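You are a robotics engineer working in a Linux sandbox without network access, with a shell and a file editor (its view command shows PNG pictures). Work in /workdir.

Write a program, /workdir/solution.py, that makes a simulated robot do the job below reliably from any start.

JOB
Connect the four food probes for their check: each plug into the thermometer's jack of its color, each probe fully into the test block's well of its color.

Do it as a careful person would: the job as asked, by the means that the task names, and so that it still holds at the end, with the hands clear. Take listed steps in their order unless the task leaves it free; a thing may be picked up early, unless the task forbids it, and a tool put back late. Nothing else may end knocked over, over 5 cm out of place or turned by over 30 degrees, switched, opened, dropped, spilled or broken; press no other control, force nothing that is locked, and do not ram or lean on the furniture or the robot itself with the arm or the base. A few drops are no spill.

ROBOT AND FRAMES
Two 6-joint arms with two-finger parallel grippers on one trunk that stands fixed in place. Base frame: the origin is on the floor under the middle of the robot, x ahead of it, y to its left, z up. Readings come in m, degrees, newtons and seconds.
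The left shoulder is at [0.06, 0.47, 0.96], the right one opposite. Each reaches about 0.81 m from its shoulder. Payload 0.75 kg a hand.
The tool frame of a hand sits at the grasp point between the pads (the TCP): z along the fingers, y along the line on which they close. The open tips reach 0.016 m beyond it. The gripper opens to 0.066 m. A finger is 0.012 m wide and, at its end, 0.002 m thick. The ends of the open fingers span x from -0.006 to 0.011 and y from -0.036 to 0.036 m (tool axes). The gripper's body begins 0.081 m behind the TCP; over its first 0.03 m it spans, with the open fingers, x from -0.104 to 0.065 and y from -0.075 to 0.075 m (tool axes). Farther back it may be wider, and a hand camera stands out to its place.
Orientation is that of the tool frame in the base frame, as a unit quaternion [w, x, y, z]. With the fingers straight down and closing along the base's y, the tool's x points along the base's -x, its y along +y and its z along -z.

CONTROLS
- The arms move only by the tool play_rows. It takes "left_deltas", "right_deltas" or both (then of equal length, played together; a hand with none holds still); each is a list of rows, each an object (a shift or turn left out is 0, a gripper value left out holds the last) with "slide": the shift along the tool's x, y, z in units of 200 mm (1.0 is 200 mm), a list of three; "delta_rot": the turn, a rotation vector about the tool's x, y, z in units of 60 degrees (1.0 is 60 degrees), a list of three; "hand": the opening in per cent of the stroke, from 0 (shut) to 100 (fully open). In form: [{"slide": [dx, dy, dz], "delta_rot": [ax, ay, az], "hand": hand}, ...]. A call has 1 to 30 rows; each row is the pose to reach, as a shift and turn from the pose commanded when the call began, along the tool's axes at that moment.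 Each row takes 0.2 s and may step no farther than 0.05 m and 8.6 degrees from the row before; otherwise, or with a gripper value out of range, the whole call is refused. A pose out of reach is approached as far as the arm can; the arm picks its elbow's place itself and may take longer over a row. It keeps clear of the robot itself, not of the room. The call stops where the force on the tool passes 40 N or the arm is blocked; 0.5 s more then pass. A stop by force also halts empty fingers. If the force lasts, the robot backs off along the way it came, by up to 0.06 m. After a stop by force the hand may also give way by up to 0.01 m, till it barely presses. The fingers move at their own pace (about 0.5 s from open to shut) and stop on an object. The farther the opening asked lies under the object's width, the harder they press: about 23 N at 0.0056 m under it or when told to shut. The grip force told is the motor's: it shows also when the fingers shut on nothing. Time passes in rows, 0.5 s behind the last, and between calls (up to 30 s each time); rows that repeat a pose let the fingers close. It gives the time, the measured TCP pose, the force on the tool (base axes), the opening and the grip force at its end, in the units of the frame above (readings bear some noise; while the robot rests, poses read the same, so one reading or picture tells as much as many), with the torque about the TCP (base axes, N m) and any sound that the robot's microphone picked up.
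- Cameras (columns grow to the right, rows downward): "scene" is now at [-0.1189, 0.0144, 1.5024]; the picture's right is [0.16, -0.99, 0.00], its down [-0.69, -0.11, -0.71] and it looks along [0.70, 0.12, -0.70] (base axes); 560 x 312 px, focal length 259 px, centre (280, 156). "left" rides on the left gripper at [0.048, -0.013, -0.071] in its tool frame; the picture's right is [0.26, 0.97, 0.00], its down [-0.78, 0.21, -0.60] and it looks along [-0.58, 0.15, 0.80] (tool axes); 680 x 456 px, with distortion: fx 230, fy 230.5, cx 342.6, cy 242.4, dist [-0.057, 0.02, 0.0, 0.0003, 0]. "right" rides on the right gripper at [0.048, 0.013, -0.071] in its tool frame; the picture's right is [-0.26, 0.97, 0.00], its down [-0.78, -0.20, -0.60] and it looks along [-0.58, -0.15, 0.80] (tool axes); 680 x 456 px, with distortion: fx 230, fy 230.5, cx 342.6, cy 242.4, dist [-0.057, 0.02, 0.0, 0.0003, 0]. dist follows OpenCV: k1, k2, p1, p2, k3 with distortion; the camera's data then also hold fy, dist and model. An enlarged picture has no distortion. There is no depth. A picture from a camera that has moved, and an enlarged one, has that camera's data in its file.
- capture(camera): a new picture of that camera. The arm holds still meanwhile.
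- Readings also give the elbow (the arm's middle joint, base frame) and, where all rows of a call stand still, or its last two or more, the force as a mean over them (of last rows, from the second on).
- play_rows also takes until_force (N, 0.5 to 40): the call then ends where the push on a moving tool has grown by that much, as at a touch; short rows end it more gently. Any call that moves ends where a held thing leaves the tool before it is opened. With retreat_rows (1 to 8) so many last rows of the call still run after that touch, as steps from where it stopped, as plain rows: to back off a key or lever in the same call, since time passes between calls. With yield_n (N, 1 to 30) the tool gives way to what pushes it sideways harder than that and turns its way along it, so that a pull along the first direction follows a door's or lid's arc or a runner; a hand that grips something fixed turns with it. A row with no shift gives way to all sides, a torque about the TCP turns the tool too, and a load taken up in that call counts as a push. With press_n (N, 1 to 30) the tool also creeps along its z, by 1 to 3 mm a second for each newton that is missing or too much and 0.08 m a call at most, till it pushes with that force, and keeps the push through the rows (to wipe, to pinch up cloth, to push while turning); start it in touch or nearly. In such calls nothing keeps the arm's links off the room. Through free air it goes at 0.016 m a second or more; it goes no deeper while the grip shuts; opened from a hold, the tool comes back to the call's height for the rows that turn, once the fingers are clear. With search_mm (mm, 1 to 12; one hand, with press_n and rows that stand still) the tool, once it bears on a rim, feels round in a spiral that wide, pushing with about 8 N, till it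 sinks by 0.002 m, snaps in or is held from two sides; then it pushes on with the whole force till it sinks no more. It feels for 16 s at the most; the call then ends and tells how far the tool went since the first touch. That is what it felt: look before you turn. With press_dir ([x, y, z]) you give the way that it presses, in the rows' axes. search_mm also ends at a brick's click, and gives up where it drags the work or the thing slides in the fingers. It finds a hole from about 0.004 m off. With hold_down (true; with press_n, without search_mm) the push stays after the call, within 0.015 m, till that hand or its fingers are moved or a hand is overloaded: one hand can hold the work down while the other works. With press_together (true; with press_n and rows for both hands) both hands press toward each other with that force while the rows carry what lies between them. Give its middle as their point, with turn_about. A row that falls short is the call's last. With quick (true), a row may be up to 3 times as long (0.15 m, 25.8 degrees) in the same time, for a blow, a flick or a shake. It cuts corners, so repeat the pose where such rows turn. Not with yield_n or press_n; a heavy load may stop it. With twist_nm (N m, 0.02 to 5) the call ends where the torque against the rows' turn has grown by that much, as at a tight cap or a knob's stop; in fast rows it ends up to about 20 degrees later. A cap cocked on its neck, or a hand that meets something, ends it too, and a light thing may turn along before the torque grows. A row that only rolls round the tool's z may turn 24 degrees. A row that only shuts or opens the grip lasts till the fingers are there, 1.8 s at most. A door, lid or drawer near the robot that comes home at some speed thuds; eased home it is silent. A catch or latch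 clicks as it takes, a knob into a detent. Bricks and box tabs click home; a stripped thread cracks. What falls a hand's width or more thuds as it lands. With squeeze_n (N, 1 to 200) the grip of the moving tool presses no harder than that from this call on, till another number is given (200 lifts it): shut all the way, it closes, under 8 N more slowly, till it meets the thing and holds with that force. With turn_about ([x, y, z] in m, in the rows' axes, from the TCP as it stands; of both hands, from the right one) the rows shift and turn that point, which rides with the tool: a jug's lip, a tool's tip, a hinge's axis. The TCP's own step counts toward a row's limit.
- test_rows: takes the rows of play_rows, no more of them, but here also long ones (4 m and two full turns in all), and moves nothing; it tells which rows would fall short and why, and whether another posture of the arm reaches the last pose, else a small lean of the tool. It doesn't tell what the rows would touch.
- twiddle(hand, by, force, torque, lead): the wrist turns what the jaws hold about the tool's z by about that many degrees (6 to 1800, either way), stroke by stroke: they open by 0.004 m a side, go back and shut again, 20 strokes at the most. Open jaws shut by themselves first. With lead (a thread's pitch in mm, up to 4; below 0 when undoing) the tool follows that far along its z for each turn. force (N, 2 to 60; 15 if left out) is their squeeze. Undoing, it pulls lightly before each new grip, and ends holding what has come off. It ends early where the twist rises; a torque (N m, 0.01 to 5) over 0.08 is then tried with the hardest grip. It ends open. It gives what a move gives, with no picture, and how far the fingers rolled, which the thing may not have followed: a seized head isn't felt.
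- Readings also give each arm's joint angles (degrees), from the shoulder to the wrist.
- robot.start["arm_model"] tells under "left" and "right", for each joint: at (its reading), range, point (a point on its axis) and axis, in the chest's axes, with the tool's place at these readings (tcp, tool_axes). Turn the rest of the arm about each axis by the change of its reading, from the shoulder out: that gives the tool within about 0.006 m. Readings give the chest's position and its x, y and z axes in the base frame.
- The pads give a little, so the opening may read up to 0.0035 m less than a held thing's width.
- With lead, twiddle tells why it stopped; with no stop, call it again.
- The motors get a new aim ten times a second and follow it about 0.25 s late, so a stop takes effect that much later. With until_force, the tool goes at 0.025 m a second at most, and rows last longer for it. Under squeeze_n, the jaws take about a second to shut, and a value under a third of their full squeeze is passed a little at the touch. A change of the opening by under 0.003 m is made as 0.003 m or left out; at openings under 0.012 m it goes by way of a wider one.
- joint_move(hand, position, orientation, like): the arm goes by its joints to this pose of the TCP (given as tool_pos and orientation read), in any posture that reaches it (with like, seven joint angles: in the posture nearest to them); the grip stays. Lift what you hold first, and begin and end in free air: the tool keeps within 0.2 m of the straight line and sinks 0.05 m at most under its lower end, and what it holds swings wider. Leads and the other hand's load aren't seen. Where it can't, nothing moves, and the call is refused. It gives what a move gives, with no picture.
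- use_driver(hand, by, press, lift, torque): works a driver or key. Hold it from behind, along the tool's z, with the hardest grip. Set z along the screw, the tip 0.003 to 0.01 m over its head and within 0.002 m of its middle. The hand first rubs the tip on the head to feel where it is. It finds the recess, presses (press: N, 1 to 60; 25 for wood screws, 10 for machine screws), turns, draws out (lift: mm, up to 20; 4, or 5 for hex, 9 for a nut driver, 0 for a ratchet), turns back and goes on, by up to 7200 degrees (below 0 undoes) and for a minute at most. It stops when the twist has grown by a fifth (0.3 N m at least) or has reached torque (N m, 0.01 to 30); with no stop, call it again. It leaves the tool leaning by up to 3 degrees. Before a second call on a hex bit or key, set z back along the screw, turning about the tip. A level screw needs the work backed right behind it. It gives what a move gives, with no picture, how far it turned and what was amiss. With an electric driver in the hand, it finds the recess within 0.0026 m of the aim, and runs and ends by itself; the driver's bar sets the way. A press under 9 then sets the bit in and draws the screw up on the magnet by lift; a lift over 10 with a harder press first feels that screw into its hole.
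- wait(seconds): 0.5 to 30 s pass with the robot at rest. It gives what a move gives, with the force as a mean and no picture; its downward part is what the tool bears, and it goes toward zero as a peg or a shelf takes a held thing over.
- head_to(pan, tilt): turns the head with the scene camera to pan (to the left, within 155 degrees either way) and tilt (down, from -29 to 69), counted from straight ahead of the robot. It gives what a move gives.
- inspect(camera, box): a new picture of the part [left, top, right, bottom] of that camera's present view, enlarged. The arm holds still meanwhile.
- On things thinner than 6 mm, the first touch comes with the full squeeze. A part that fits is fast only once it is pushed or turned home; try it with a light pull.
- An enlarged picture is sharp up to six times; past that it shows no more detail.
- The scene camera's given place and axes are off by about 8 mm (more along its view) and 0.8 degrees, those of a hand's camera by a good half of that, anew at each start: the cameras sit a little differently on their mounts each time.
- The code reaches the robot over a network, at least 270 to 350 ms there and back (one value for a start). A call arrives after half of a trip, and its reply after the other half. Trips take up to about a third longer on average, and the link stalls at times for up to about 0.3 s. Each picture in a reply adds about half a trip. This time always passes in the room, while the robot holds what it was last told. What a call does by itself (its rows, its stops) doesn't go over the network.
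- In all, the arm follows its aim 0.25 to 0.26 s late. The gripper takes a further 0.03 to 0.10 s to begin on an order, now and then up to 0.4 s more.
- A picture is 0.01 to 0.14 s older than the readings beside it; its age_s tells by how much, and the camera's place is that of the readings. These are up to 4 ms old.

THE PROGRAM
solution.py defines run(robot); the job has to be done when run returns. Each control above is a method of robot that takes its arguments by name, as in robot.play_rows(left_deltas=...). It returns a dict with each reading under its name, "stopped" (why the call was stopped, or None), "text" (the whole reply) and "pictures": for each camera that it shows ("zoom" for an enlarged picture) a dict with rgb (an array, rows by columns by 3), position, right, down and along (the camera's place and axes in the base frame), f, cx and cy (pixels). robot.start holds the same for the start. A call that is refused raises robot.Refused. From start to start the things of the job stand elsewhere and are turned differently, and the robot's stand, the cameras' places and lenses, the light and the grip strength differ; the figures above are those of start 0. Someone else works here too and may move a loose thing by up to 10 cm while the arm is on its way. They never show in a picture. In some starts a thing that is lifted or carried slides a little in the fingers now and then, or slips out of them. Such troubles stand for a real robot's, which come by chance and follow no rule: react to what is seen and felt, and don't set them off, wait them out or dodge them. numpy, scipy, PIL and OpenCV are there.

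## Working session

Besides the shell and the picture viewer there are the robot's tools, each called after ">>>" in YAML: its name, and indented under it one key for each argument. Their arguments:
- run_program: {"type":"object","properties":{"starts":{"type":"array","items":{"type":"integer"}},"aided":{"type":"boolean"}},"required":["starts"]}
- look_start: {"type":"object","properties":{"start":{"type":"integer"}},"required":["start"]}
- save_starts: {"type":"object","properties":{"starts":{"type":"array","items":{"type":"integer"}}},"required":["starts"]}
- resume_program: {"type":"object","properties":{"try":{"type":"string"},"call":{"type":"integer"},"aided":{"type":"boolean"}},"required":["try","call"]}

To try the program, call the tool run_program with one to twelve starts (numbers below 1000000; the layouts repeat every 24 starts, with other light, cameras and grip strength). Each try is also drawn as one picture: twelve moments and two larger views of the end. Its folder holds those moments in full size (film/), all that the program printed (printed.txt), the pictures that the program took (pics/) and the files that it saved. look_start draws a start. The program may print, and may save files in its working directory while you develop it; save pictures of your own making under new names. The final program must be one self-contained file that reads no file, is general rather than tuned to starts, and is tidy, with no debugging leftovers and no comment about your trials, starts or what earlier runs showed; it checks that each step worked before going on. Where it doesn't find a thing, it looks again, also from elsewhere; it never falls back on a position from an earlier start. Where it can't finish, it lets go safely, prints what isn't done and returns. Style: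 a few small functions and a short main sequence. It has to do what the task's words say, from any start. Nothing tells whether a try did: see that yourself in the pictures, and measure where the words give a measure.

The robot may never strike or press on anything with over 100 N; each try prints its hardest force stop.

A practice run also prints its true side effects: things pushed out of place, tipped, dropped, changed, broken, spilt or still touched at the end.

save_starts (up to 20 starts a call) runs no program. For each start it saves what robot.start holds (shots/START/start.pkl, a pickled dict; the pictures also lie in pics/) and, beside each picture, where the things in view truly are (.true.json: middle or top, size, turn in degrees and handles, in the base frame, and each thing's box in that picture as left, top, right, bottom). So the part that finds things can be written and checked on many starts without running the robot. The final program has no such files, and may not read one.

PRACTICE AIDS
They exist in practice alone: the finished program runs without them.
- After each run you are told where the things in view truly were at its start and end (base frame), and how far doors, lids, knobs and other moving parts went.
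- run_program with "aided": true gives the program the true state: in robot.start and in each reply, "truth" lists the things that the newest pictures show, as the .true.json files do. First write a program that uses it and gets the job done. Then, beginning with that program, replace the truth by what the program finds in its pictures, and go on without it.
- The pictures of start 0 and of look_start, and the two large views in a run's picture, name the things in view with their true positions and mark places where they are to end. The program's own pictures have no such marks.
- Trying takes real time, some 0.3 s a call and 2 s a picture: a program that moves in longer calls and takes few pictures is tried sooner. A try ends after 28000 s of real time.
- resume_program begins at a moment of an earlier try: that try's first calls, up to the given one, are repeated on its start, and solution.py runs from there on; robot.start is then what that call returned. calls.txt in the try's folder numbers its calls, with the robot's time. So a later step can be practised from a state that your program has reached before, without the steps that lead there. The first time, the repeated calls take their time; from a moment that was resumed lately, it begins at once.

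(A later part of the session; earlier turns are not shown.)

>>> run_program:
  starts: [0]
  aided: true

```text
start 0: the program ran to its end; ended at 16 s after 18 calls; force stops 0; side effects: none; picture: runs/004_start0/film.png
truly, at the start (base frame, m): yellow lead middle [0.309, 0.043, 0.913]; yellow plug middle [0.301, 0.293, 0.916], turned -69.0 degrees; yellow probe middle [0.32, -0.233, 0.917], turned -148.0 degrees; blue lead middle [0.347, 0.079, 0.913]; blue plug middle [0.337, 0.329, 0.916], turned -79.0 degrees; blue probe middle [0.359, -0.197, 0.917], turned -151.0 degrees; red lead middle [0.405, 0.003, 0.913]; red plug middle [0.398, 0.252, 0.916], turned -42.0 degrees; red probe middle [0.397, -0.271, 0.917], turned -102.0 degrees; green lead middle [0.393, 0.153, 0.914]; green plug middle [0.371, 0.402, 0.916], turned -119.0 degrees; green probe middle [0.419, -0.121, 0.917], turned -85.0 degrees; bench thermometer middle [0.5, 0.2, 0.938], turned -91.0 degrees; test block middle [0.511, -0.074, 0.938], turned -87.0 degrees; measuring jug middle [0.675, 0.04, 0.982], turned 20.0 degrees
truly, at the end (base frame, m): yellow lead middle [0.309, 0.043, 0.913]; yellow plug middle [0.301, 0.293, 0.916], turned -69.0 degrees; yellow probe middle [0.32, -0.233, 0.917], turned -148.0 degrees; blue lead middle [0.347, 0.079, 0.913]; blue plug middle [0.337, 0.329, 0.916], turned -79.0 degrees; blue probe middle [0.359, -0.197, 0.917], turned -151.0 degrees; red lead middle [0.405, 0.003, 0.913]; red plug middle [0.398, 0.252, 0.916], turned -42.0 degrees; red probe middle [0.397, -0.271, 0.917], turned -102.0 degrees; green lead middle [0.393, 0.153, 0.914]; green probe middle [0.419, -0.121, 0.917], turned -85.0 degrees; bench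 thermometer middle [0.5, 0.2, 0.938], turned -91.0 degrees; test block middle [0.511, -0.074, 0.938], turned -87.0 degrees; pomegranate middle [0.65, -0.095, 0.954], turned -90.0 degrees; utensil crock middle [0.7, -0.3, 0.99], turned -90.0 degrees; pomegranate middle [0.735, -0.135, 0.955], turned -20.0 degrees
[-0.004, 0.0, 1.0, 0.004]
left_ft_force: [-0.4, -0.5, 2.1]
left_wrist_torque: [0.06, 0.07, 0.02]
left_finger_gap: 0.0659
left_grasp_force: 0.1
left_joint angles: [40.2, 12.5, 0.0, 85.8, 0.0, 82.4, 40.2]
left_elbow: [0.154, 0.3909, 1.24]
right_tool_pos: [0.3873, -0.0757, 0.9922]
right_orientation: [-0.009, -0.004, 1.0, -0.008]
right_ft_force: [-4.6, -5.0, -1.3]
right_wrist_torque: [-0.09, 0.09, 0.0]
right_finger_gap: 0.0659
right_grasp_force: 0.2
right_joint angles: [50.2, 34.1, 0.0, 52.6, 0.2, 94.6, 49.8]
right_elbow: [0.199, -0.303, 1.1748]
chest position: [-0.0, 0.0003, 0.9601]
chest axes: [[1.0, 0.0001, 0.0], [-0.0001, 1.0, 0.0], [0.0, 0.0, 1.0]]
head pan, tilt: [9.3, 44.5]
2.44 times; it has an f, cx and cy of its own {'position': array([ 0.3411, -0.0609,  1.0633]), 'right': array([ 0.2486,  0.9685, -0.0162]), 'down': array([ 0.786 , -0.1918,  0.5877]), 'along': array([ 0.566 , -0.1589, -0.8089]), 'f': 561.6, 'cx': 246.8, 'cy': 44.7, 'age_s': 0.022, 'rgb': (455, 680, 3)}
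time_s: 10.7
left_tool_pos: [0.3005, 0.2925, 0.9639]
left_orientation: [-0.002, -0.704, 0.71, 0.01]
left_ft_force: [2.6, -2.1, 0.2]
left_wrist_torque: [0.08, 0.11, -0.03]
left_finger_gap: 0.0659
left_grasp_force: 0.1
left_joint angles: [36.5, -7.4, 0.0, 117.1, 0.0, 71.4, 126.0]
left_elbow: [0.077, 0.458, 1.2651]
right_tool_pos: [0.3882, -0.0754, 0.9921]
right_orientation: [-0.008, -0.004, 1.0, -0.007]
right_ft_force: [-3.3, -4.0, -0.9]
right_wrist_torque: [-0.03, 0.1, -0.01]
right_finger_gap: 0.0659
right_grasp_force: 0.2
right_joint angles: [50.2, 34.2, 0.0, 52.5, 0.2, 94.5, 49.8]
right_elbow: [0.2001, -0.3031, 1.1751]
chest position: [-0.0, 0.0003, 0.9601]
chest axes: [[1.0, 0.0, 0.0], [0.0, 1.0, 0.0], [0.0, 0.0, 1.0]]
head pan, tilt: [9.3, 44.5]
time_s: 14.0
left_tool_pos: [0.3, 0.2929, 0.9635]
left_orientation: [-0.002, -0.705, 0.709, 0.01]
left_ft_force: [3.5, -2.5, 0.8]
left_wrist_torque: [0.05, 0.06, -0.01]
left_finger_gap: 0.0659
left_grasp_force: 0.1
left_joint angles: [36.5, -7.5, 0.0, 117.3, 0.0, 71.4, 126.0]
left_elbow: [0.0758, 0.4582, 1.265]
right_tool_pos: [0.3194, -0.2324, 0.9617]
right_orientation: [0.0, 0.706, 0.708, -0.012]
right_ft_force: [3.3, 2.7, 0.7]
right_wrist_torque: [-0.08, 0.06, 0.01]
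right_finger_gap: 0.0659
right_grasp_force: 0.0
right_joint angles: [42.5, 2.5, 0.0, 106.1, 0.0, 72.8, 132.2]
right_elbow: [0.113, -0.421, 1.257]
chest position: [-0.0, 0.0003, 0.9601]
chest axes: [[1.0, 0.0, 0.0], [0.0, 1.0, 0.0], [0.0, 0.0, 1.0]]
head pan, tilt: [9.3, 44.5]
```

```bash
cd /workdir; ls -R runs/004_start0; cat runs/004_start0/calls.txt; head -c 2500 runs/004_start0/printed.txt
```

```text
runs/004_start0:
calls.txt
film
film.png
pics
printed.txt
solution.py

runs/004_start0/film:
00_0s.png
01_0s.png
02_5s.png
03_5s.png
04_5s.png
05_11s.png
06_11s.png
07_16s.png
08_16s.png
09_16s.png
10_16s.png
11_16s.png

runs/004_start0/pics:
000_left.json
000_left.png
000_right.json
000_right.png
000_scene.json
000_scene.png
001_zoom.json
001_zoom.png
002_zoom.json
002_zoom.png
003_zoom.json
003_zoom.png
004_zoom.json
004_zoom.png
005_zoom.json
005_zoom.png
007_left.json
007_left.png
008_zoom.json
008_zoom.png
011_right.json
011_right.png
012_zoom.json
012_zoom.png
015_left.json
015_left.png
016_zoom.json
016_zoom.png
018_right.json
018_right.png
019_zoom.json
019_zoom.png
020_scene.json
020_scene.png
1 0.2 s inspect
2 0.7 s inspect
3 1.2 s inspect
4 1.8 s inspect
5 2.4 s inspect
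6 4.1 s joint_move
7 4.5 s capture
8 5.0 s inspect
9 7.3 s joint_move
10 7.8 s capture
11 8.4 s inspect
12 10.7 s joint_move
13 11.1 s capture
14 11.7 s inspect
15 14.0 s joint_move
16 14.4 s capture
17 15.0 s inspect
18 15.5 s capture
[{'name': 'yellow lead', 'centre': [0.309, 0.043, 0.913], 'corners': [[0.318, -0.183, 0.917], [0.301, 0.27, 0.916], [0.301, 0.27, 0.916], [0.318, -0.183, 0.917]], 'top_z': 0.917}, {'name': 'yellow plug', 'centre': [0.301, 0.293, 0.916], 'size': [0.013, 0.013, 0.05], 'yaw': -69.0, 'tilt': 90, 'foot_top_z': [0.91, 0.923]}, {'name': 'yellow probe', 'centre': [0.32, -0.233, 0.917], 'size': [0.014, 0.014, 0.103], 'yaw': -148.0, 'tilt': 90, 'foot_top_z': [0.91, 0.924]}, {'name': 'blue lead', 'centre': [0.347, 0.079, 0.913], 'corners': [[0.357, -0.148, 0.917], [0.338, 0.306, 0.916], [0.338, 0.306, 0.916], [0.357, -0.148, 0.917]], 'top_z': 0.917}, {'name': 'blue plug', 'centre': [0.337, 0.329, 0.916], 'size': [0.013, 0.013, 0.05], 'yaw': -79.0, 'tilt': 90, 'foot_top_z': [0.91, 0.923]}, {'name': 'blue probe', 'centre': [0.359, -0.197, 0.917], 'size': [0.014, 0.014, 0.103], 'yaw': -151.0, 'tilt': 90, 'foot_top_z': [0.91, 0.924]}, {'name': 'red lead', 'centre': [0.405, 0.003, 0.913], 'corners': [[0.397, -0.222, 0.917], [0.401, 0.229, 0.917], [0.401, 0.229, 0.917], [0.397, -0.222, 0.917]], 'top_z': 0.917}, {'name': 'red plug', 'centre': [0.398, 0.252, 0.916], 'size': [0.013, 0.013, 0.05], 'yaw': -42.0, 'tilt': 90, 'foot_top_z': [0.91, 0.923]}, {'name': 'red probe', 'centre': [0.397, -0.271, 0.917], 'size': [0.014, 0.014, 0.103], 'yaw': -102.0, 'tilt': 90, 'foot_top_z': [0.91, 0.924]}, {'name': 'green lead', 'centre': [0.393, 0.153, 0.914], 'corners': [[0.417, -0.072, 0.917], [0.371, 0.379, 0.916], [0.371, 0.379, 0.916], [0.417, -0.072, 0.917]], 'top_z':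 0.917}, {'name': 'green plug', 'centre': [0.371, 0.402, 0.916], 'size': [0.013, 0.013, 0.05], 'yaw': -119.0, 'tilt': 90, 'foot_top_z': [0.91, 0.923]}, {'name': 'green probe', 'centre': [0.419, -0.121, 0.917], 'size': [0.014, 0.014, 0.103], 'yaw': -85.0, 'tilt': 90, 'foot_top_z': [0.91, 0.924]}, {'name': 'bench thermometer', 'centre': [0.5, 0.2, 0.938], 'size': [0.17, 0.078, 0.056], 'yaw': -91.0, 'tilt': 0, 'foot_top_z': [0.91, 0.966]}, {'name': 'test block', 'centre': [0.511, -0.074, 0.938], 'size': [0.17, 0.078, 0.056], 'yaw': -87.0, 'tilt': 0, 'foot_top_z': [0.91, 0.966]}, {'name': 'measuring jug', 'centre': [0.675, 0.04, 0.982], 'size': [0.173, 0.12, 0.145], 'yaw': 20.0, 'tilt': 0, 'foot_top_z': [0.91, 1.055], 'handles': [[0.751, 0.067, 0.99]]}]
6.05 times; it has an f, cx and cy of its own {'position': array([-0.1189,  0.0144,  1.5024]), 'right': array([ 0.1612, -0.9869,  0.    ]), 'down': array([-0.6916, -0.113 , 
```

View /workdir/runs/004_start0/film.png

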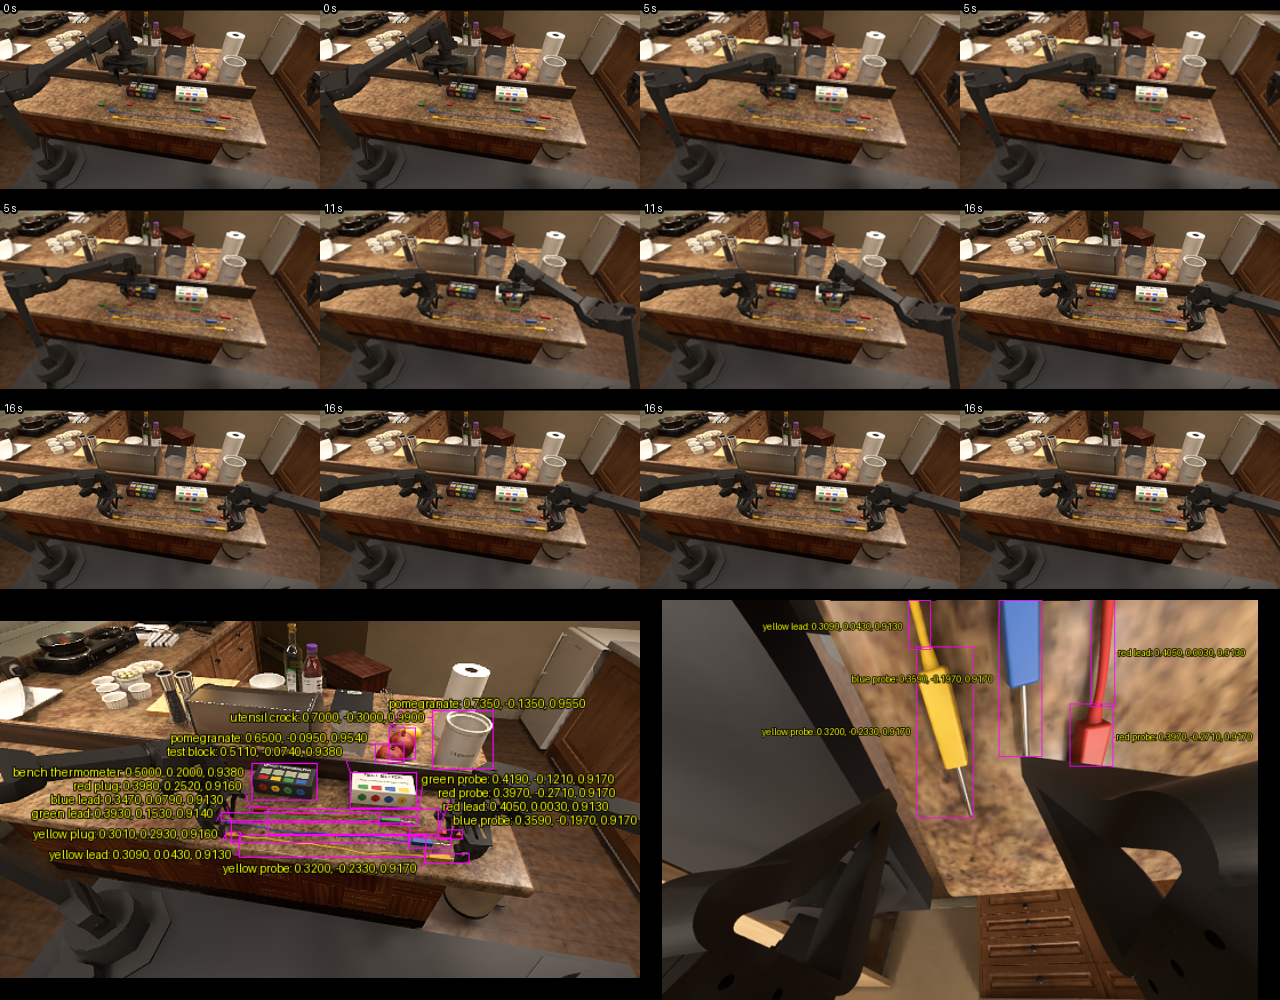

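```bash
cd /workdir; cat > m.py <<'E'
import sys,cv2,numpy as np
# m.py out cols files...
out=sys.argv[1]; cols=int(sys.argv[2]); fs=sys.argv[3:]
ims=[cv2.imread(f) for f in fs]
H=max(i.shape[0] for i in ims); W=max(i.shape[1] for i in ims)
pad=[]
for i,f in zip(ims,fs):
    c=np.zeros((H,W,3),np.uint8); c[:i.shape[0],:i.shape[1]]=i
    cv2.putText(c,f.split('/')[-1],(3,14),0,0.5,(255,255,0),1); pad.append(c)
while len(pad)%cols: pad.append(np.zeros((H,W,3),np.uint8))
cv2.imwrite(out,np.vstack([np.hstack(pad[r:r+cols]) for r in range(0,len(pad),cols)]))
E
cd runs/004_start0/pics; python3 /workdir/m.py /workdir/pics/a.png 2 001_zoom.png 002_zoom.png 003_zoom.png 004_zoom.png; python3 /workdir/m.py /workdir/pics/b.png 2 007_left.png 008_zoom.png 011_right.png 012_zoom.png;  python3 /workdir/m.py /workdir/pics/c.png 2 015_left.png 016_zoom.png 018_right.png 019_zoom.png
```

```text
(no output)
```

View /workdir/pics/a.png

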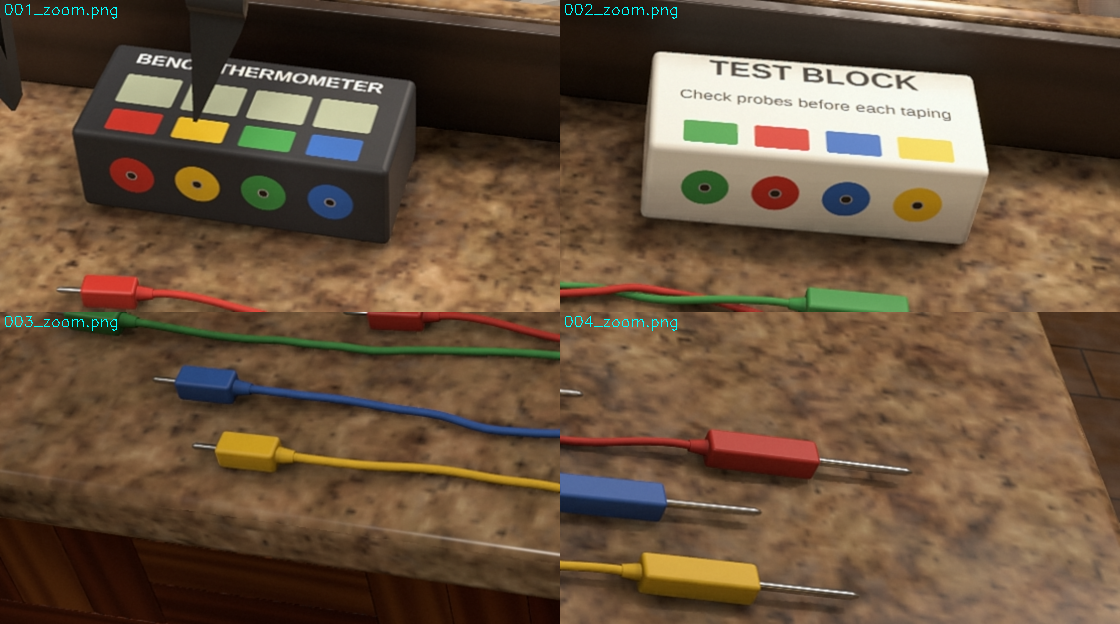

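View /workdir/pics/b.png

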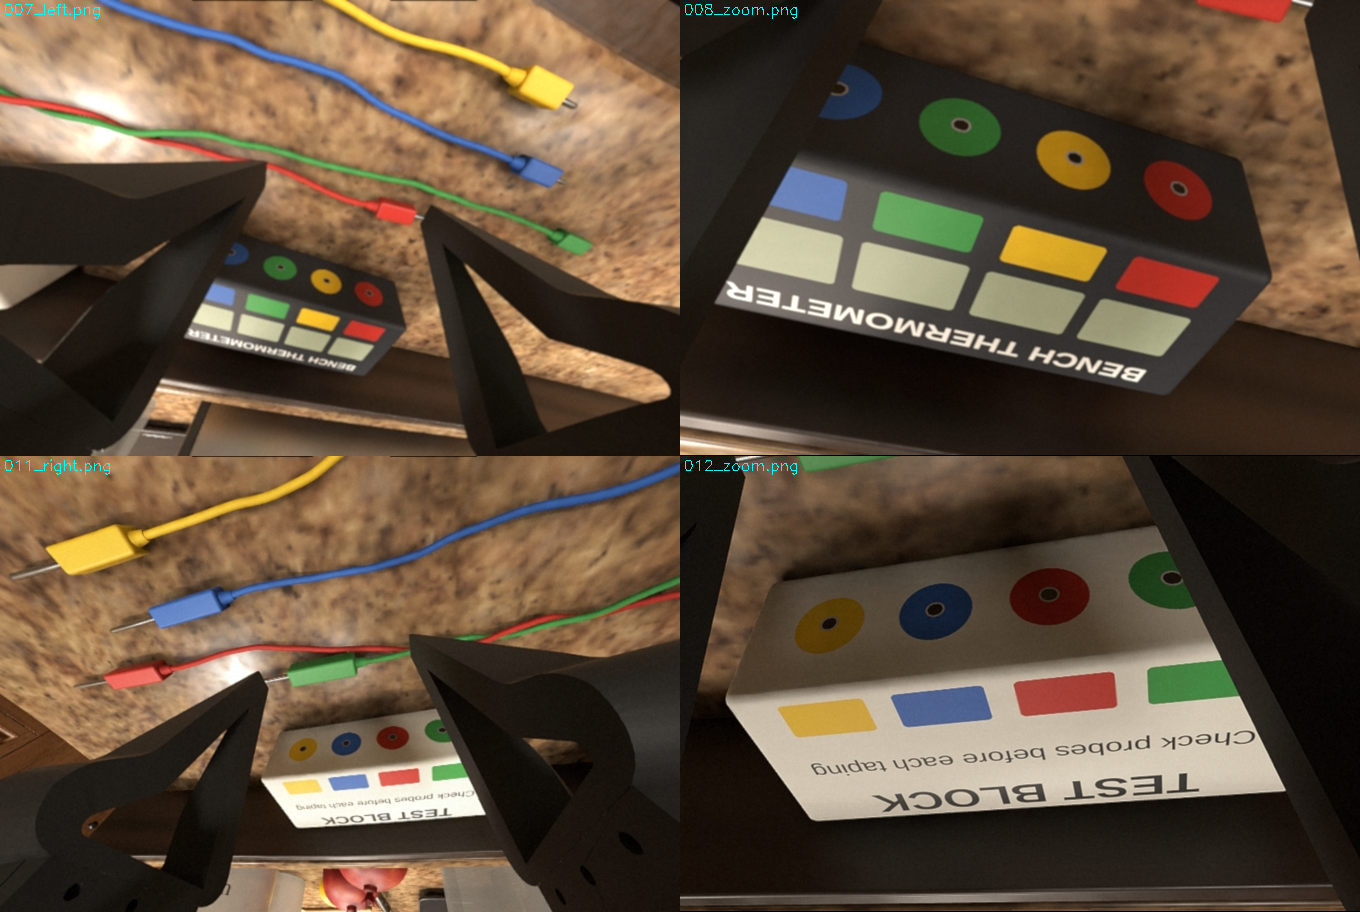

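View /workdir/pics/c.png

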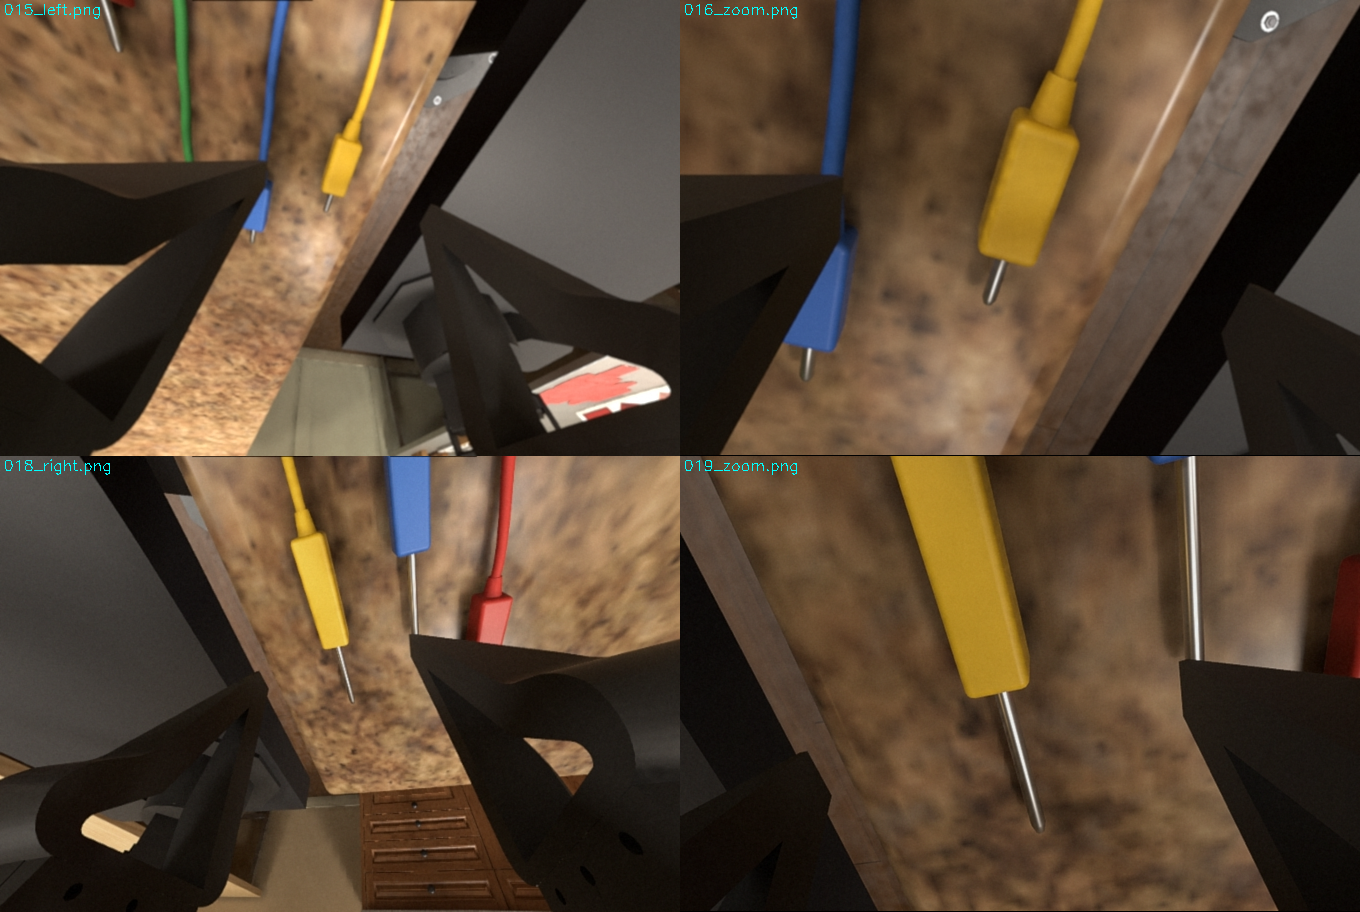

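```bash
cd /workdir; mkdir -p dev; cat > dev/lib0.py <<'E'
import numpy as np, pickle
from scipy.spatial.transform import Rotation as Rot
np.set_printoptions(precision=4,suppress=True,linewidth=200)
DOWN=np.diag([-1.,1,-1])
def R_of(q): return Rot.from_quat([q[1],q[2],q[3],q[0]]).as_matrix()
def q_of(R):
    x,y,z,w=Rot.from_matrix(R).as_quat(); return [float(w),float(x),float(y),float(z)]
def rv(R): return Rot.from_matrix(R).as_rotvec()
def rot(v): return Rot.from_rotvec(v).as_matrix()
def Rz(d): return rot([0,0,np.radians(d)])
def Ry(d): return rot([0,np.radians(d),0])
def proj(p,X):
    d=np.array(X)-p['position']
    z=d@p['along']
    return p['cx']+p['f']*(d@p['right'])/z, p['cy']+p['f']*(d@p['down'])/z
LOG=[]
class Bot:
    def __init__(s,robot):
        s.r=robot; s.last=robot.start; s.cmd={}; s.truth={}
        for h in ('left','right'): s.cmd[h]=(s.pos(h),s.R(h))
        s.note(robot.start,'start',{})
    def note(s,r,name,kw):
        for t in r.get('truth',[]) or []: s.truth[t['name']]=t
        LOG.append((name,kw,{k:v for k,v in r.items()},{h:(c[0].copy(),c[1].copy()) for h,c in s.cmd.items()}))
    def call(s,name,**kw):
        r=getattr(s.r,name)(**kw)
        if 'left_tool_pos' in r: s.last=r
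        s.note(r,name,kw)
        return r
    def pos(s,h): return np.array(s.last[h+'_tool_pos'])
    def R(s,h): return R_of(s.last[h+'_orientation'])
    def F(s,h): return np.array(s.last[h+'_ft_force'])
    def jump(s,h,p,R):
        s.cmd[h]=(np.array(p,float),R)
        return s.call('joint_move',hand=h,position=[float(x) for x in p],orientation=q_of(R))
    def path(s,h,poses,hand=None,**kw):
        p0,R0=s.cmd[h]
        rows=[]
        for p,R in poses:
            row={'slide':[float(x) for x in R0.T@(p-p0)/0.2],'delta_rot':[float(x) for x in np.degrees(rv(R0.T@R))/60]}
            if hand is not None: row['hand']=hand
            rows.append(row)
        s.cmd[h]=poses[-1]
        return s.call('play_rows',**{h+'_deltas':rows},**kw)
    def line(s,h,p,R=None,step=0.03,hand=None,hold=0,**kw):
        p0,R0=s.cmd[h]; p=np.array(p,float)
        if R is None: R=R0
        w=rv(R@R0.T)
        n=int(max(1,np.ceil(np.linalg.norm(p-p0)/step),np.ceil(np.degrees(np.linalg.norm(w))/8)))
        poses=[(p0+(p-p0)*(i+1)/n,rot(w*(i+1)/n)@R0) for i in range(n)]+[(p,R)]*hold
        return s.path(h,poses,hand,**kw)
    def rep(s,h,tag=''):
        p,R=s.cmd[h]
        print(tag,'t',s.last['time_s'],'pos',s.pos(h),'err mm',np.round((s.pos(h)-p)*1e3,1),'deg',np.round(np.degrees(rv(s.R(h)@R.T)),2),'F',s.F(h),'gap',s.last[h+'_finger_gap'],s.last[h+'_grasp_force'],s.last['stopped'])
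def save():
    pickle.dump(LOG,open('log.pkl','wb'))
E
cat > dev/e1.py <<'E'
def run(robot):
    b=Bot(robot); h='left'
    c=np.array(b.truth['bench thermometer']['centre'])
    P=c+[-0.085,0,0.015]
    b.jump(h,P+[0,0,0.05],DOWN); b.rep(h,'jump')
    r=robot.test_rows(left_deltas=[{'slide':[0,0,0.1]}]); print(r['text'])
    b.line(h,P,hand=20); b.rep(h,'down')
    print(b.last['text']); print(b.last['pictures'].keys())
    b.call('capture',camera=h)
    for ax in range(3):
        for d in [1,2,3,4,6,8,7,6,5,4,2,0]:
            e=np.zeros(3); e[ax]=d*1e-3
            b.line(h,P+e); b.rep(h,f'ax{ax} {d}')
            if d in (8,0): b.call('capture',camera=h)
    for amp in (0.004,0.008):
      for e in ([0,0,0],[0,0.001,0],[0,0.002,0],[0,0.002,0.001],[0,0,0]):
        poses=[]
        for i in range(8):
            a=amp*(1-i/8)*(-1)**i
            poses.append((P+e+a*np.array([1,1,1.]),DOWN))
        poses.append((P+e,DOWN))
        b.path(h,poses); b.rep(h,f'dither {amp} {e}')
    b.call('capture',camera=h)
    b.call('capture',camera='scene')
    save()
E
cat dev/lib0.py dev/e1.py > solution.py
```

```text
(no output)
```

>>> run_program:
  starts: [0]
  aided: true

```text
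start 0: the program ran to its end; ended at 75 s after 58 calls; force stops 0; side effects: none; picture: runs/005_start0/film.png
truly, at the start (base frame, m): yellow lead middle [0.309, 0.043, 0.913]; yellow plug middle [0.301, 0.293, 0.916], turned -69.0 degrees; yellow probe middle [0.32, -0.233, 0.917], turned -148.0 degrees; blue lead middle [0.347, 0.079, 0.913]; blue plug middle [0.337, 0.329, 0.916], turned -79.0 degrees; blue probe middle [0.359, -0.197, 0.917], turned -151.0 degrees; red lead middle [0.405, 0.003, 0.913]; red plug middle [0.398, 0.252, 0.916], turned -42.0 degrees; red probe middle [0.397, -0.271, 0.917], turned -102.0 degrees; green lead middle [0.393, 0.153, 0.914]; green plug middle [0.371, 0.402, 0.916], turned -119.0 degrees; green probe middle [0.419, -0.121, 0.917], turned -85.0 degrees; bench thermometer middle [0.5, 0.2, 0.938], turned -91.0 degrees; test block middle [0.511, -0.074, 0.938], turned -87.0 degrees; measuring jug middle [0.675, 0.04, 0.982], turned 20.0 degrees
truly, at the end (base frame, m): yellow lead middle [0.309, 0.043, 0.913]; yellow plug middle [0.301, 0.293, 0.916], turned -69.0 degrees; yellow probe middle [0.32, -0.233, 0.917], turned -148.0 degrees; blue lead middle [0.347, 0.079, 0.913]; blue plug middle [0.337, 0.329, 0.916], turned -79.0 degrees; blue probe middle [0.359, -0.197, 0.917], turned -151.0 degrees; red lead middle [0.405, 0.003, 0.913]; red plug middle [0.398, 0.252, 0.916], turned -42.0 degrees; red probe middle [0.397, -0.271, 0.917], turned -102.0 degrees; green lead middle [0.393, 0.153, 0.914]; green plug middle [0.371, 0.402, 0.916], turned -119.0 degrees; green probe middle [0.419, -0.121, 0.917], turned -85.0 degrees; bench thermometer middle [0.5, 0.2, 0.938], turned -91.0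 degrees; test block middle [0.511, -0.074, 0.938], turned -87.0 degrees; measuring jug middle [0.675, 0.04, 0.982], turned 20.0 degrees; steel roll-top box middle [0.756, 0.335, 1.002], turned 90.0 degrees
33 0.0 None
ax2 6 t 37.8 pos [0.4125 0.203  0.9461] err mm [ -2.5   3.  -12.9] deg [1.15 1.37 0.  ] F [-0.7  1.4 -1. ] gap 0.0133 0.0 None
ax2 8 t 38.9 pos [0.4125 0.2029 0.9473] err mm [ -2.5   2.9 -13.7] deg [ 1.26  1.49 -0.11] F [-0.3  1.2 -0.7] gap 0.0133 0.1 None
ax2 7 t 40.5 pos [0.4127 0.2028 0.9477] err mm [ -2.3   2.8 -12.3] deg [ 1.26  1.49 -0.11] F [-1.4  0.2 -1.2] gap 0.0133 0.0 None
ax2 6 t 41.5 pos [0.4128 0.2028 0.9479] err mm [ -2.2   2.8 -11.1] deg [ 1.15  1.49 -0.11] F [-1.2  1.2 -1.5] gap 0.0133 0.1 None
ax2 5 t 42.6 pos [0.4134 0.2024 0.9481] err mm [-1.6  2.4 -9.9] deg [ 1.03  1.26 -0.11] F [ 0.8 -1.   0.1] gap 0.0133 0.0 None
ax2 4 t 43.7 pos [0.4138 0.2021 0.9481] err mm [-1.2  2.1 -8.9] deg [ 0.92  1.26 -0.11] F [ 1.2 -1.8  0.9] gap 0.0133 0.1 None
ax2 2 t 44.7 pos [0.4144 0.2016 0.9476] err mm [-0.6  1.6 -7.4] deg [ 0.8   1.03 -0.11] F [ 2.4 -1.2  2.1] gap 0.0133 0.1 None
ax2 0 t 45.9 pos [0.4148 0.2013 0.9475] err mm [-0.2  1.3 -5.5] deg [ 0.69  0.8  -0.11] F [ 2.  -0.7  1.1] gap 0.0133 0.0 None
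dither 0.004 [0, 0, 0] t 49.1 pos [0.4141 0.2011 0.9453] err mm [-0.9  1.1 -7.7] deg [ 0.69  0.92 -0.11] F [0.8 0.6 0. ] gap 0.0133 0.1 None
dither 0.004 [0, 0.001, 0] t 51.9 pos [0.4138 0.2022 0.9448] err mm [-1.2  1.2 -8.2] deg [ 0.8   0.92 -0.11] F [ 0.9 -0.4  0.3] gap 0.0133 0.1 None
dither 0.004 [0, 0.002, 0] t 54.6 pos [0.4142 0.2033 0.9437] err mm [-0.8  1.3 -9.3] deg [0.8  1.03 0.  ] F [ 1.9 -1.6  0. ] gap 0.0133 0.0 None
dither 0.004 [0, 0.002, 0.001] t 57.2 pos [0.4134 0.2034 0.944 ] err mm [ -1.6   1.4 -10. ] deg [ 0.92  1.15 -0.11] F [ 1.3  0.  -0.1] gap 0.0133 0.0 None
dither 0.004 [0, 0, 0] t 59.9 pos [0.413  0.2017 0.9448] err mm [-2.   1.7 -8.2] deg [ 0.8   1.03 -0.11] F [ 0.  -0.6  0.7] gap 0.0133 0.0 None
dither 0.008 [0, 0, 0] t 62.6 pos [0.4131 0.2016 0.9447] err mm [-1.9  1.6 -8.3] deg [ 0.8   1.03 -0.11] F [-1.1 -0.3 -0.6] gap 0.0133 0.0 None
dither 0.008 [0, 0.001, 0] t 65.4 pos [0.4136 0.2028 0.9441] err mm [-1.4  1.8 -8.9] deg [0.8  1.03 0.  ] F [-0.5  0.9 -0.7] gap 0.0133 0.1 None
dither 0.008 [0, 0.002, 0] t 68.2 pos [0.4136 0.2034 0.9436] err mm [-1.4  1.4 -9.4] deg [0.92 1.15 0.  ] F [ 2.1 -1.   1.4] gap 0.0133 0.1 None
dither 0.008 [0, 0.002, 0.001] t 71.1 pos [0.4126 0.2039 0.9431] err mm [ -2.4   1.9 -10.9] deg [ 1.03  1.26 -0.11] F [ 0.8 -0.9 -1. ] gap 0.0133 0.0 None
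dither 0.008 [0, 0, 0] t 73.8 pos [0.4134 0.2015 0.9457] err mm [-1.6  1.5 -7.3] deg [0.8  0.92 0.  ] F [-1.3  0.2 -0.4] gap 0.0133 0.1 None
```

```bash
cd /workdir; ls runs/005_start0 runs/005_start0/pics; head -62 runs/005_start0/printed.txt | sed 's/gap.*//'
```

```text
runs/005_start0:
calls.txt
film
film.png
log.pkl
pics
printed.txt
solution.py

runs/005_start0/pics:
000_left.json
000_left.png
000_right.json
000_right.png
000_scene.json
000_scene.png
004_left.json
004_left.png
012_left.json
012_left.png
021_left.json
021_left.png
029_left.json
029_left.png
037_left.json
037_left.png
045_left.json
045_left.png
054_left.json
054_left.png
070_left.json
070_left.png
071_scene.json
071_scene.png
jump t 1.4 pos [0.4141 0.1999 1.0009] err mm [-0.9 -0.1 -2.1] deg [0.34 0.34 0.  ] F [ 0.7 -0.1  1.7] 
every row is in reach
down t 3.0 pos [0.4138 0.2007 0.9509] err mm [-1.2  0.7 -2.1] deg [0.23 0.23 0.  ] F [-0.3  0.   1. ] 
time_s: 3.0
left_tool_pos: [0.4138, 0.2007, 0.9509]
left_orientation: [-0.002, 0.0, 1.0, 0.002]
left_ft_force: [-0.3, 0.0, 1.0]
left_wrist_torque: [0.02, 0.07, 0.03]
left_finger_
left_grasp_force: 0.0
left_joint angles: [37.3, 19.2, 0.0, 84.9, 0.0, 76.2, 37.2]
left_elbow: [0.183, 0.376, 1.2239]
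right_tool_pos: [0.3007, -0.4705, 1.1572]
right_orientation: [-0.006, 0.003, 1.0, 0.001]
right_ft_force: [-0.6, 0.2, -1.0]
right_wrist_torque: [-0.01, -0.07, 0.01]
right_finger_
right_grasp_force: 0.0
right_joint angles: [-0.1, -19.1, 0.0, 90.9, 0.1, 108.9, 0.1]
right_elbow: [0.0181, -0.4699, 1.2632]
left joints allow a turn about the tool's z of: [210.0, -130.0]
chest position: [-0.0, 0.0003, 0.9601]
chest axes: [[1.0, 0.0, 0.0], [0.0, 1.0, 0.0], [0.0, 0.0, 1.0]]
head pan, tilt: [9.3, 44.5]
dict_keys([])
ax0 1 t 4.6 pos [0.4139 0.2007 0.9483] err mm [-2.1  0.7 -4.7] deg [0.34 0.34 0.  ] F [-0.8  0.3  0.9] 
ax0 2 t 5.7 pos [0.4139 0.2008 0.9478] err mm [-3.1  0.8 -5.2] deg [ 0.34  0.46 -0.11] F [-1.7  1.6  1.2] 
ax0 3 t 6.7 pos [0.4145 0.2013 0.9467] err mm [-3.5  1.3 -6.3] deg [ 0.34  0.57 -0.11] F [-3.2  1.8 -1.2] 
ax0 4 t 7.8 pos [0.4147 0.2011 0.9462] err mm [-4.3  1.1 -6.8] deg [ 0.46  0.57 -0.11] F [-3.8  2.9 -1.3] 
ax0 6 t 8.9 pos [0.4171 0.2015 0.9466] err mm [-3.9  1.5 -6.4] deg [ 0.46  0.57 -0.11] F [-3.9  3.4 -1.6] 
ax0 8 t 10.1 pos [0.4198 0.2013 0.9469] err mm [-3.2  1.3 -6.1] deg [ 0.46  0.57 -0.11] F [-4.1  2.6 -1.2] 
ax0 7 t 11.8 pos [0.42   0.2012 0.9467] err mm [-2.   1.2 -6.3] deg [ 0.57  0.8  -0.11] F [-1.7  0.8 -0.1] 
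ax0 6 t 12.9 pos [0.4201 0.2012 0.9466] err mm [-0.9  1.2 -6.4] deg [ 0.57  0.8  -0.11] F [ 1.  -1.6  0.1] 
ax0 5 t 14.0 pos [0.4199 0.2013 0.9464] err mm [-0.1  1.3 -6.6] deg [ 0.57  0.8  -0.11] F [ 2.6 -1.6  1.1] 
ax0 4 t 15.1 pos [0.419  0.2019 0.9448] err mm [ 0.   1.9 -8.2] deg [0.8  1.03 0.  ] F [ 2.5 -2.2  0.4] 
ax0 2 t 16.3 pos [0.418  0.202  0.9437] err mm [ 1.   2.  -9.3] deg [0.92 1.15 0.  ] F [ 3.  -2.3  1.3] 
ax0 0 t 17.4 pos [0.4153 0.2018 0.9409] err mm [  0.3   1.8 -12.1] deg [1.15 1.37 0.  ] F [ 4.5 -3.   0.3] 
ax1 1 t 19.1 pos [0.415  0.202  0.9406] err mm [  0.    1.  -12.4] deg [1.15 1.37 0.  ] F [ 3.7 -3.9  0.5] 
ax1 2 t 20.2 pos [0.4141 0.2028 0.9393] err mm [ -0.9   0.8 -13.7] deg [1.15 1.49 0.  ] F [ 5.3 -3.2  0.6] 
ax1 3 t 21.3 pos [0.4139 0.2028 0.9394] err mm [ -1.1  -0.2 -13.6] deg [1.15 1.49 0.  ] F [ 5.1 -3.8  0. ] 
ax1 4 t 22.4 pos [0.4138 0.2029 0.9395] err mm [ -1.2  -1.1 -13.5] deg [ 1.15  1.49 -0.11] F [ 4.4 -4.4  0.8] 
ax1 6 t 23.5 pos [0.4135 0.2051 0.9394] err mm [ -1.5  -0.9 -13.6] deg [ 1.15  1.6  -0.11] F [ 4.2 -4.5 -0.6] 
ax1 8 t 24.6 pos [0.4134 0.2066 0.9392] err mm [ -1.6  -1.4 -13.8] deg [ 1.15  1.6  -0.11] F [ 5.3 -3.1  0.1] 
ax1 7 t 26.3 pos [0.4135 0.2071 0.9392] err mm [ -1.5   0.1 -13.8] deg [ 1.15  1.6  -0.11] F [ 4.3 -2.3  0.2] 
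ax1 6 t 27.4 pos [0.4134 0.2072 0.9394] err mm [ -1.6   1.2 -13.6] deg [ 1.15  1.6  -0.11] F [ 2.3 -0.8 -0.1] 
ax1 5 t 28.6 pos [0.4135 0.2071 0.9396] err mm [ -1.5   2.1 -13.4] deg [ 1.26  1.49 -0.11] F [ 1.  -1.4 -0.7] 
ax1 4 t 29.7 pos [0.4135 0.207  0.94  ] err mm [ -1.5   3.  -13. ] deg [1.26 1.49 0.  ] F [ 1.3 -1.4 -1.4] 
ax1 2 t 30.8 pos [0.4129 0.2054 0.9406] err mm [ -2.1   3.4 -12.4] deg [1.15 1.37 0.  ] F [-2.3  0.9 -1.1] 
ax1 0 t 31.9 pos [0.4136 0.2032 0.9428] err mm [ -1.4   3.2 -10.2] deg [0.92 1.15 0.  ] F [-2.8  2.2 -1.2] 
ax2 1 t 33.5 pos [0.4131 0.203  0.9431] err mm [ -1.9   3.  -10.9] deg [1.03 1.15 0.  ] F [-2.   2.9 -1. ] 
ax2 2 t 34.6 pos [0.4128 0.2032 0.9433] err mm [ -2.2   3.2 -11.7] deg [1.03 1.26 0.  ] F [-2.6  1.2 -1.3] 
ax2 3 t 35.6 pos [0.4128 0.2032 0.9438] err mm [ -2.2   3.2 -12.2] deg [1.03 1.26 0.  ] F [-1.9  1.9 -1.2] 
ax2 4 t 36.7 pos [0.4127 0.2031 0.9449] err mm [ -2.3   3.1 -12.1] deg [1.15 1.37 0.  ] F [-2.   1.6 -1.9] 
ax2 6 t 37.8 pos [0.4125 0.203  0.9461] err mm [ -2.5   3.  -12.9] deg [1.15 1.37 0.  ] F [-0.7  1.4 -1. ] 
ax2 8 t 38.9 pos [0.4125 0.2029 0.9473] err mm [ -2.5   2.9 -13.7] deg [ 1.26  1.49 -0.11] F [-0.3  1.2 -0.7] 
ax2 7 t 40.5 pos [0.4127 0.2028 0.9477] err mm [ -2.3   2.8 -12.3] deg [ 1.26  1.49 -0.11] F [-1.4  0.2 -1.2] 
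ax2 6 t 41.5 pos [0.4128 0.2028 0.9479] err mm [ -2.2   2.8 -11.1] deg [ 1.15  1.49 -0.11] F [-1.2  1.2 -1.5] 
ax2 5 t 42.6 pos [0.4134 0.2024 0.9481] err mm [-1.6  2.4 -9.9] deg [ 1.03  1.26 -0.11] F [ 0.8 -1.   0.1] 
ax2 4 t 43.7 pos [0.4138 0.2021 0.9481] err mm [-1.2  2.1 -8.9] deg [ 0.92  1.26 -0.11] F [ 1.2 -1.8  0.9] 
ax2 2 t 44.7 pos [0.4144 0.2016 0.9476] err mm [-0.6  1.6 -7.4] deg [ 0.8   1.03 -0.11] F [ 2.4 -1.2  2.1] 
ax2 0 t 45.9 pos [0.4148 0.2013 0.9475] err mm [-0.2  1.3 -5.5] deg [ 0.69  0.8  -0.11] F [ 2.  -0.7  1.1] 
dither 0.004 [0, 0, 0] t 49.1 pos [0.4141 0.2011 0.9453] err mm [-0.9  1.1 -7.7] deg [ 0.69  0.92 -0.11] F [0.8 0.6 0. ] 
```

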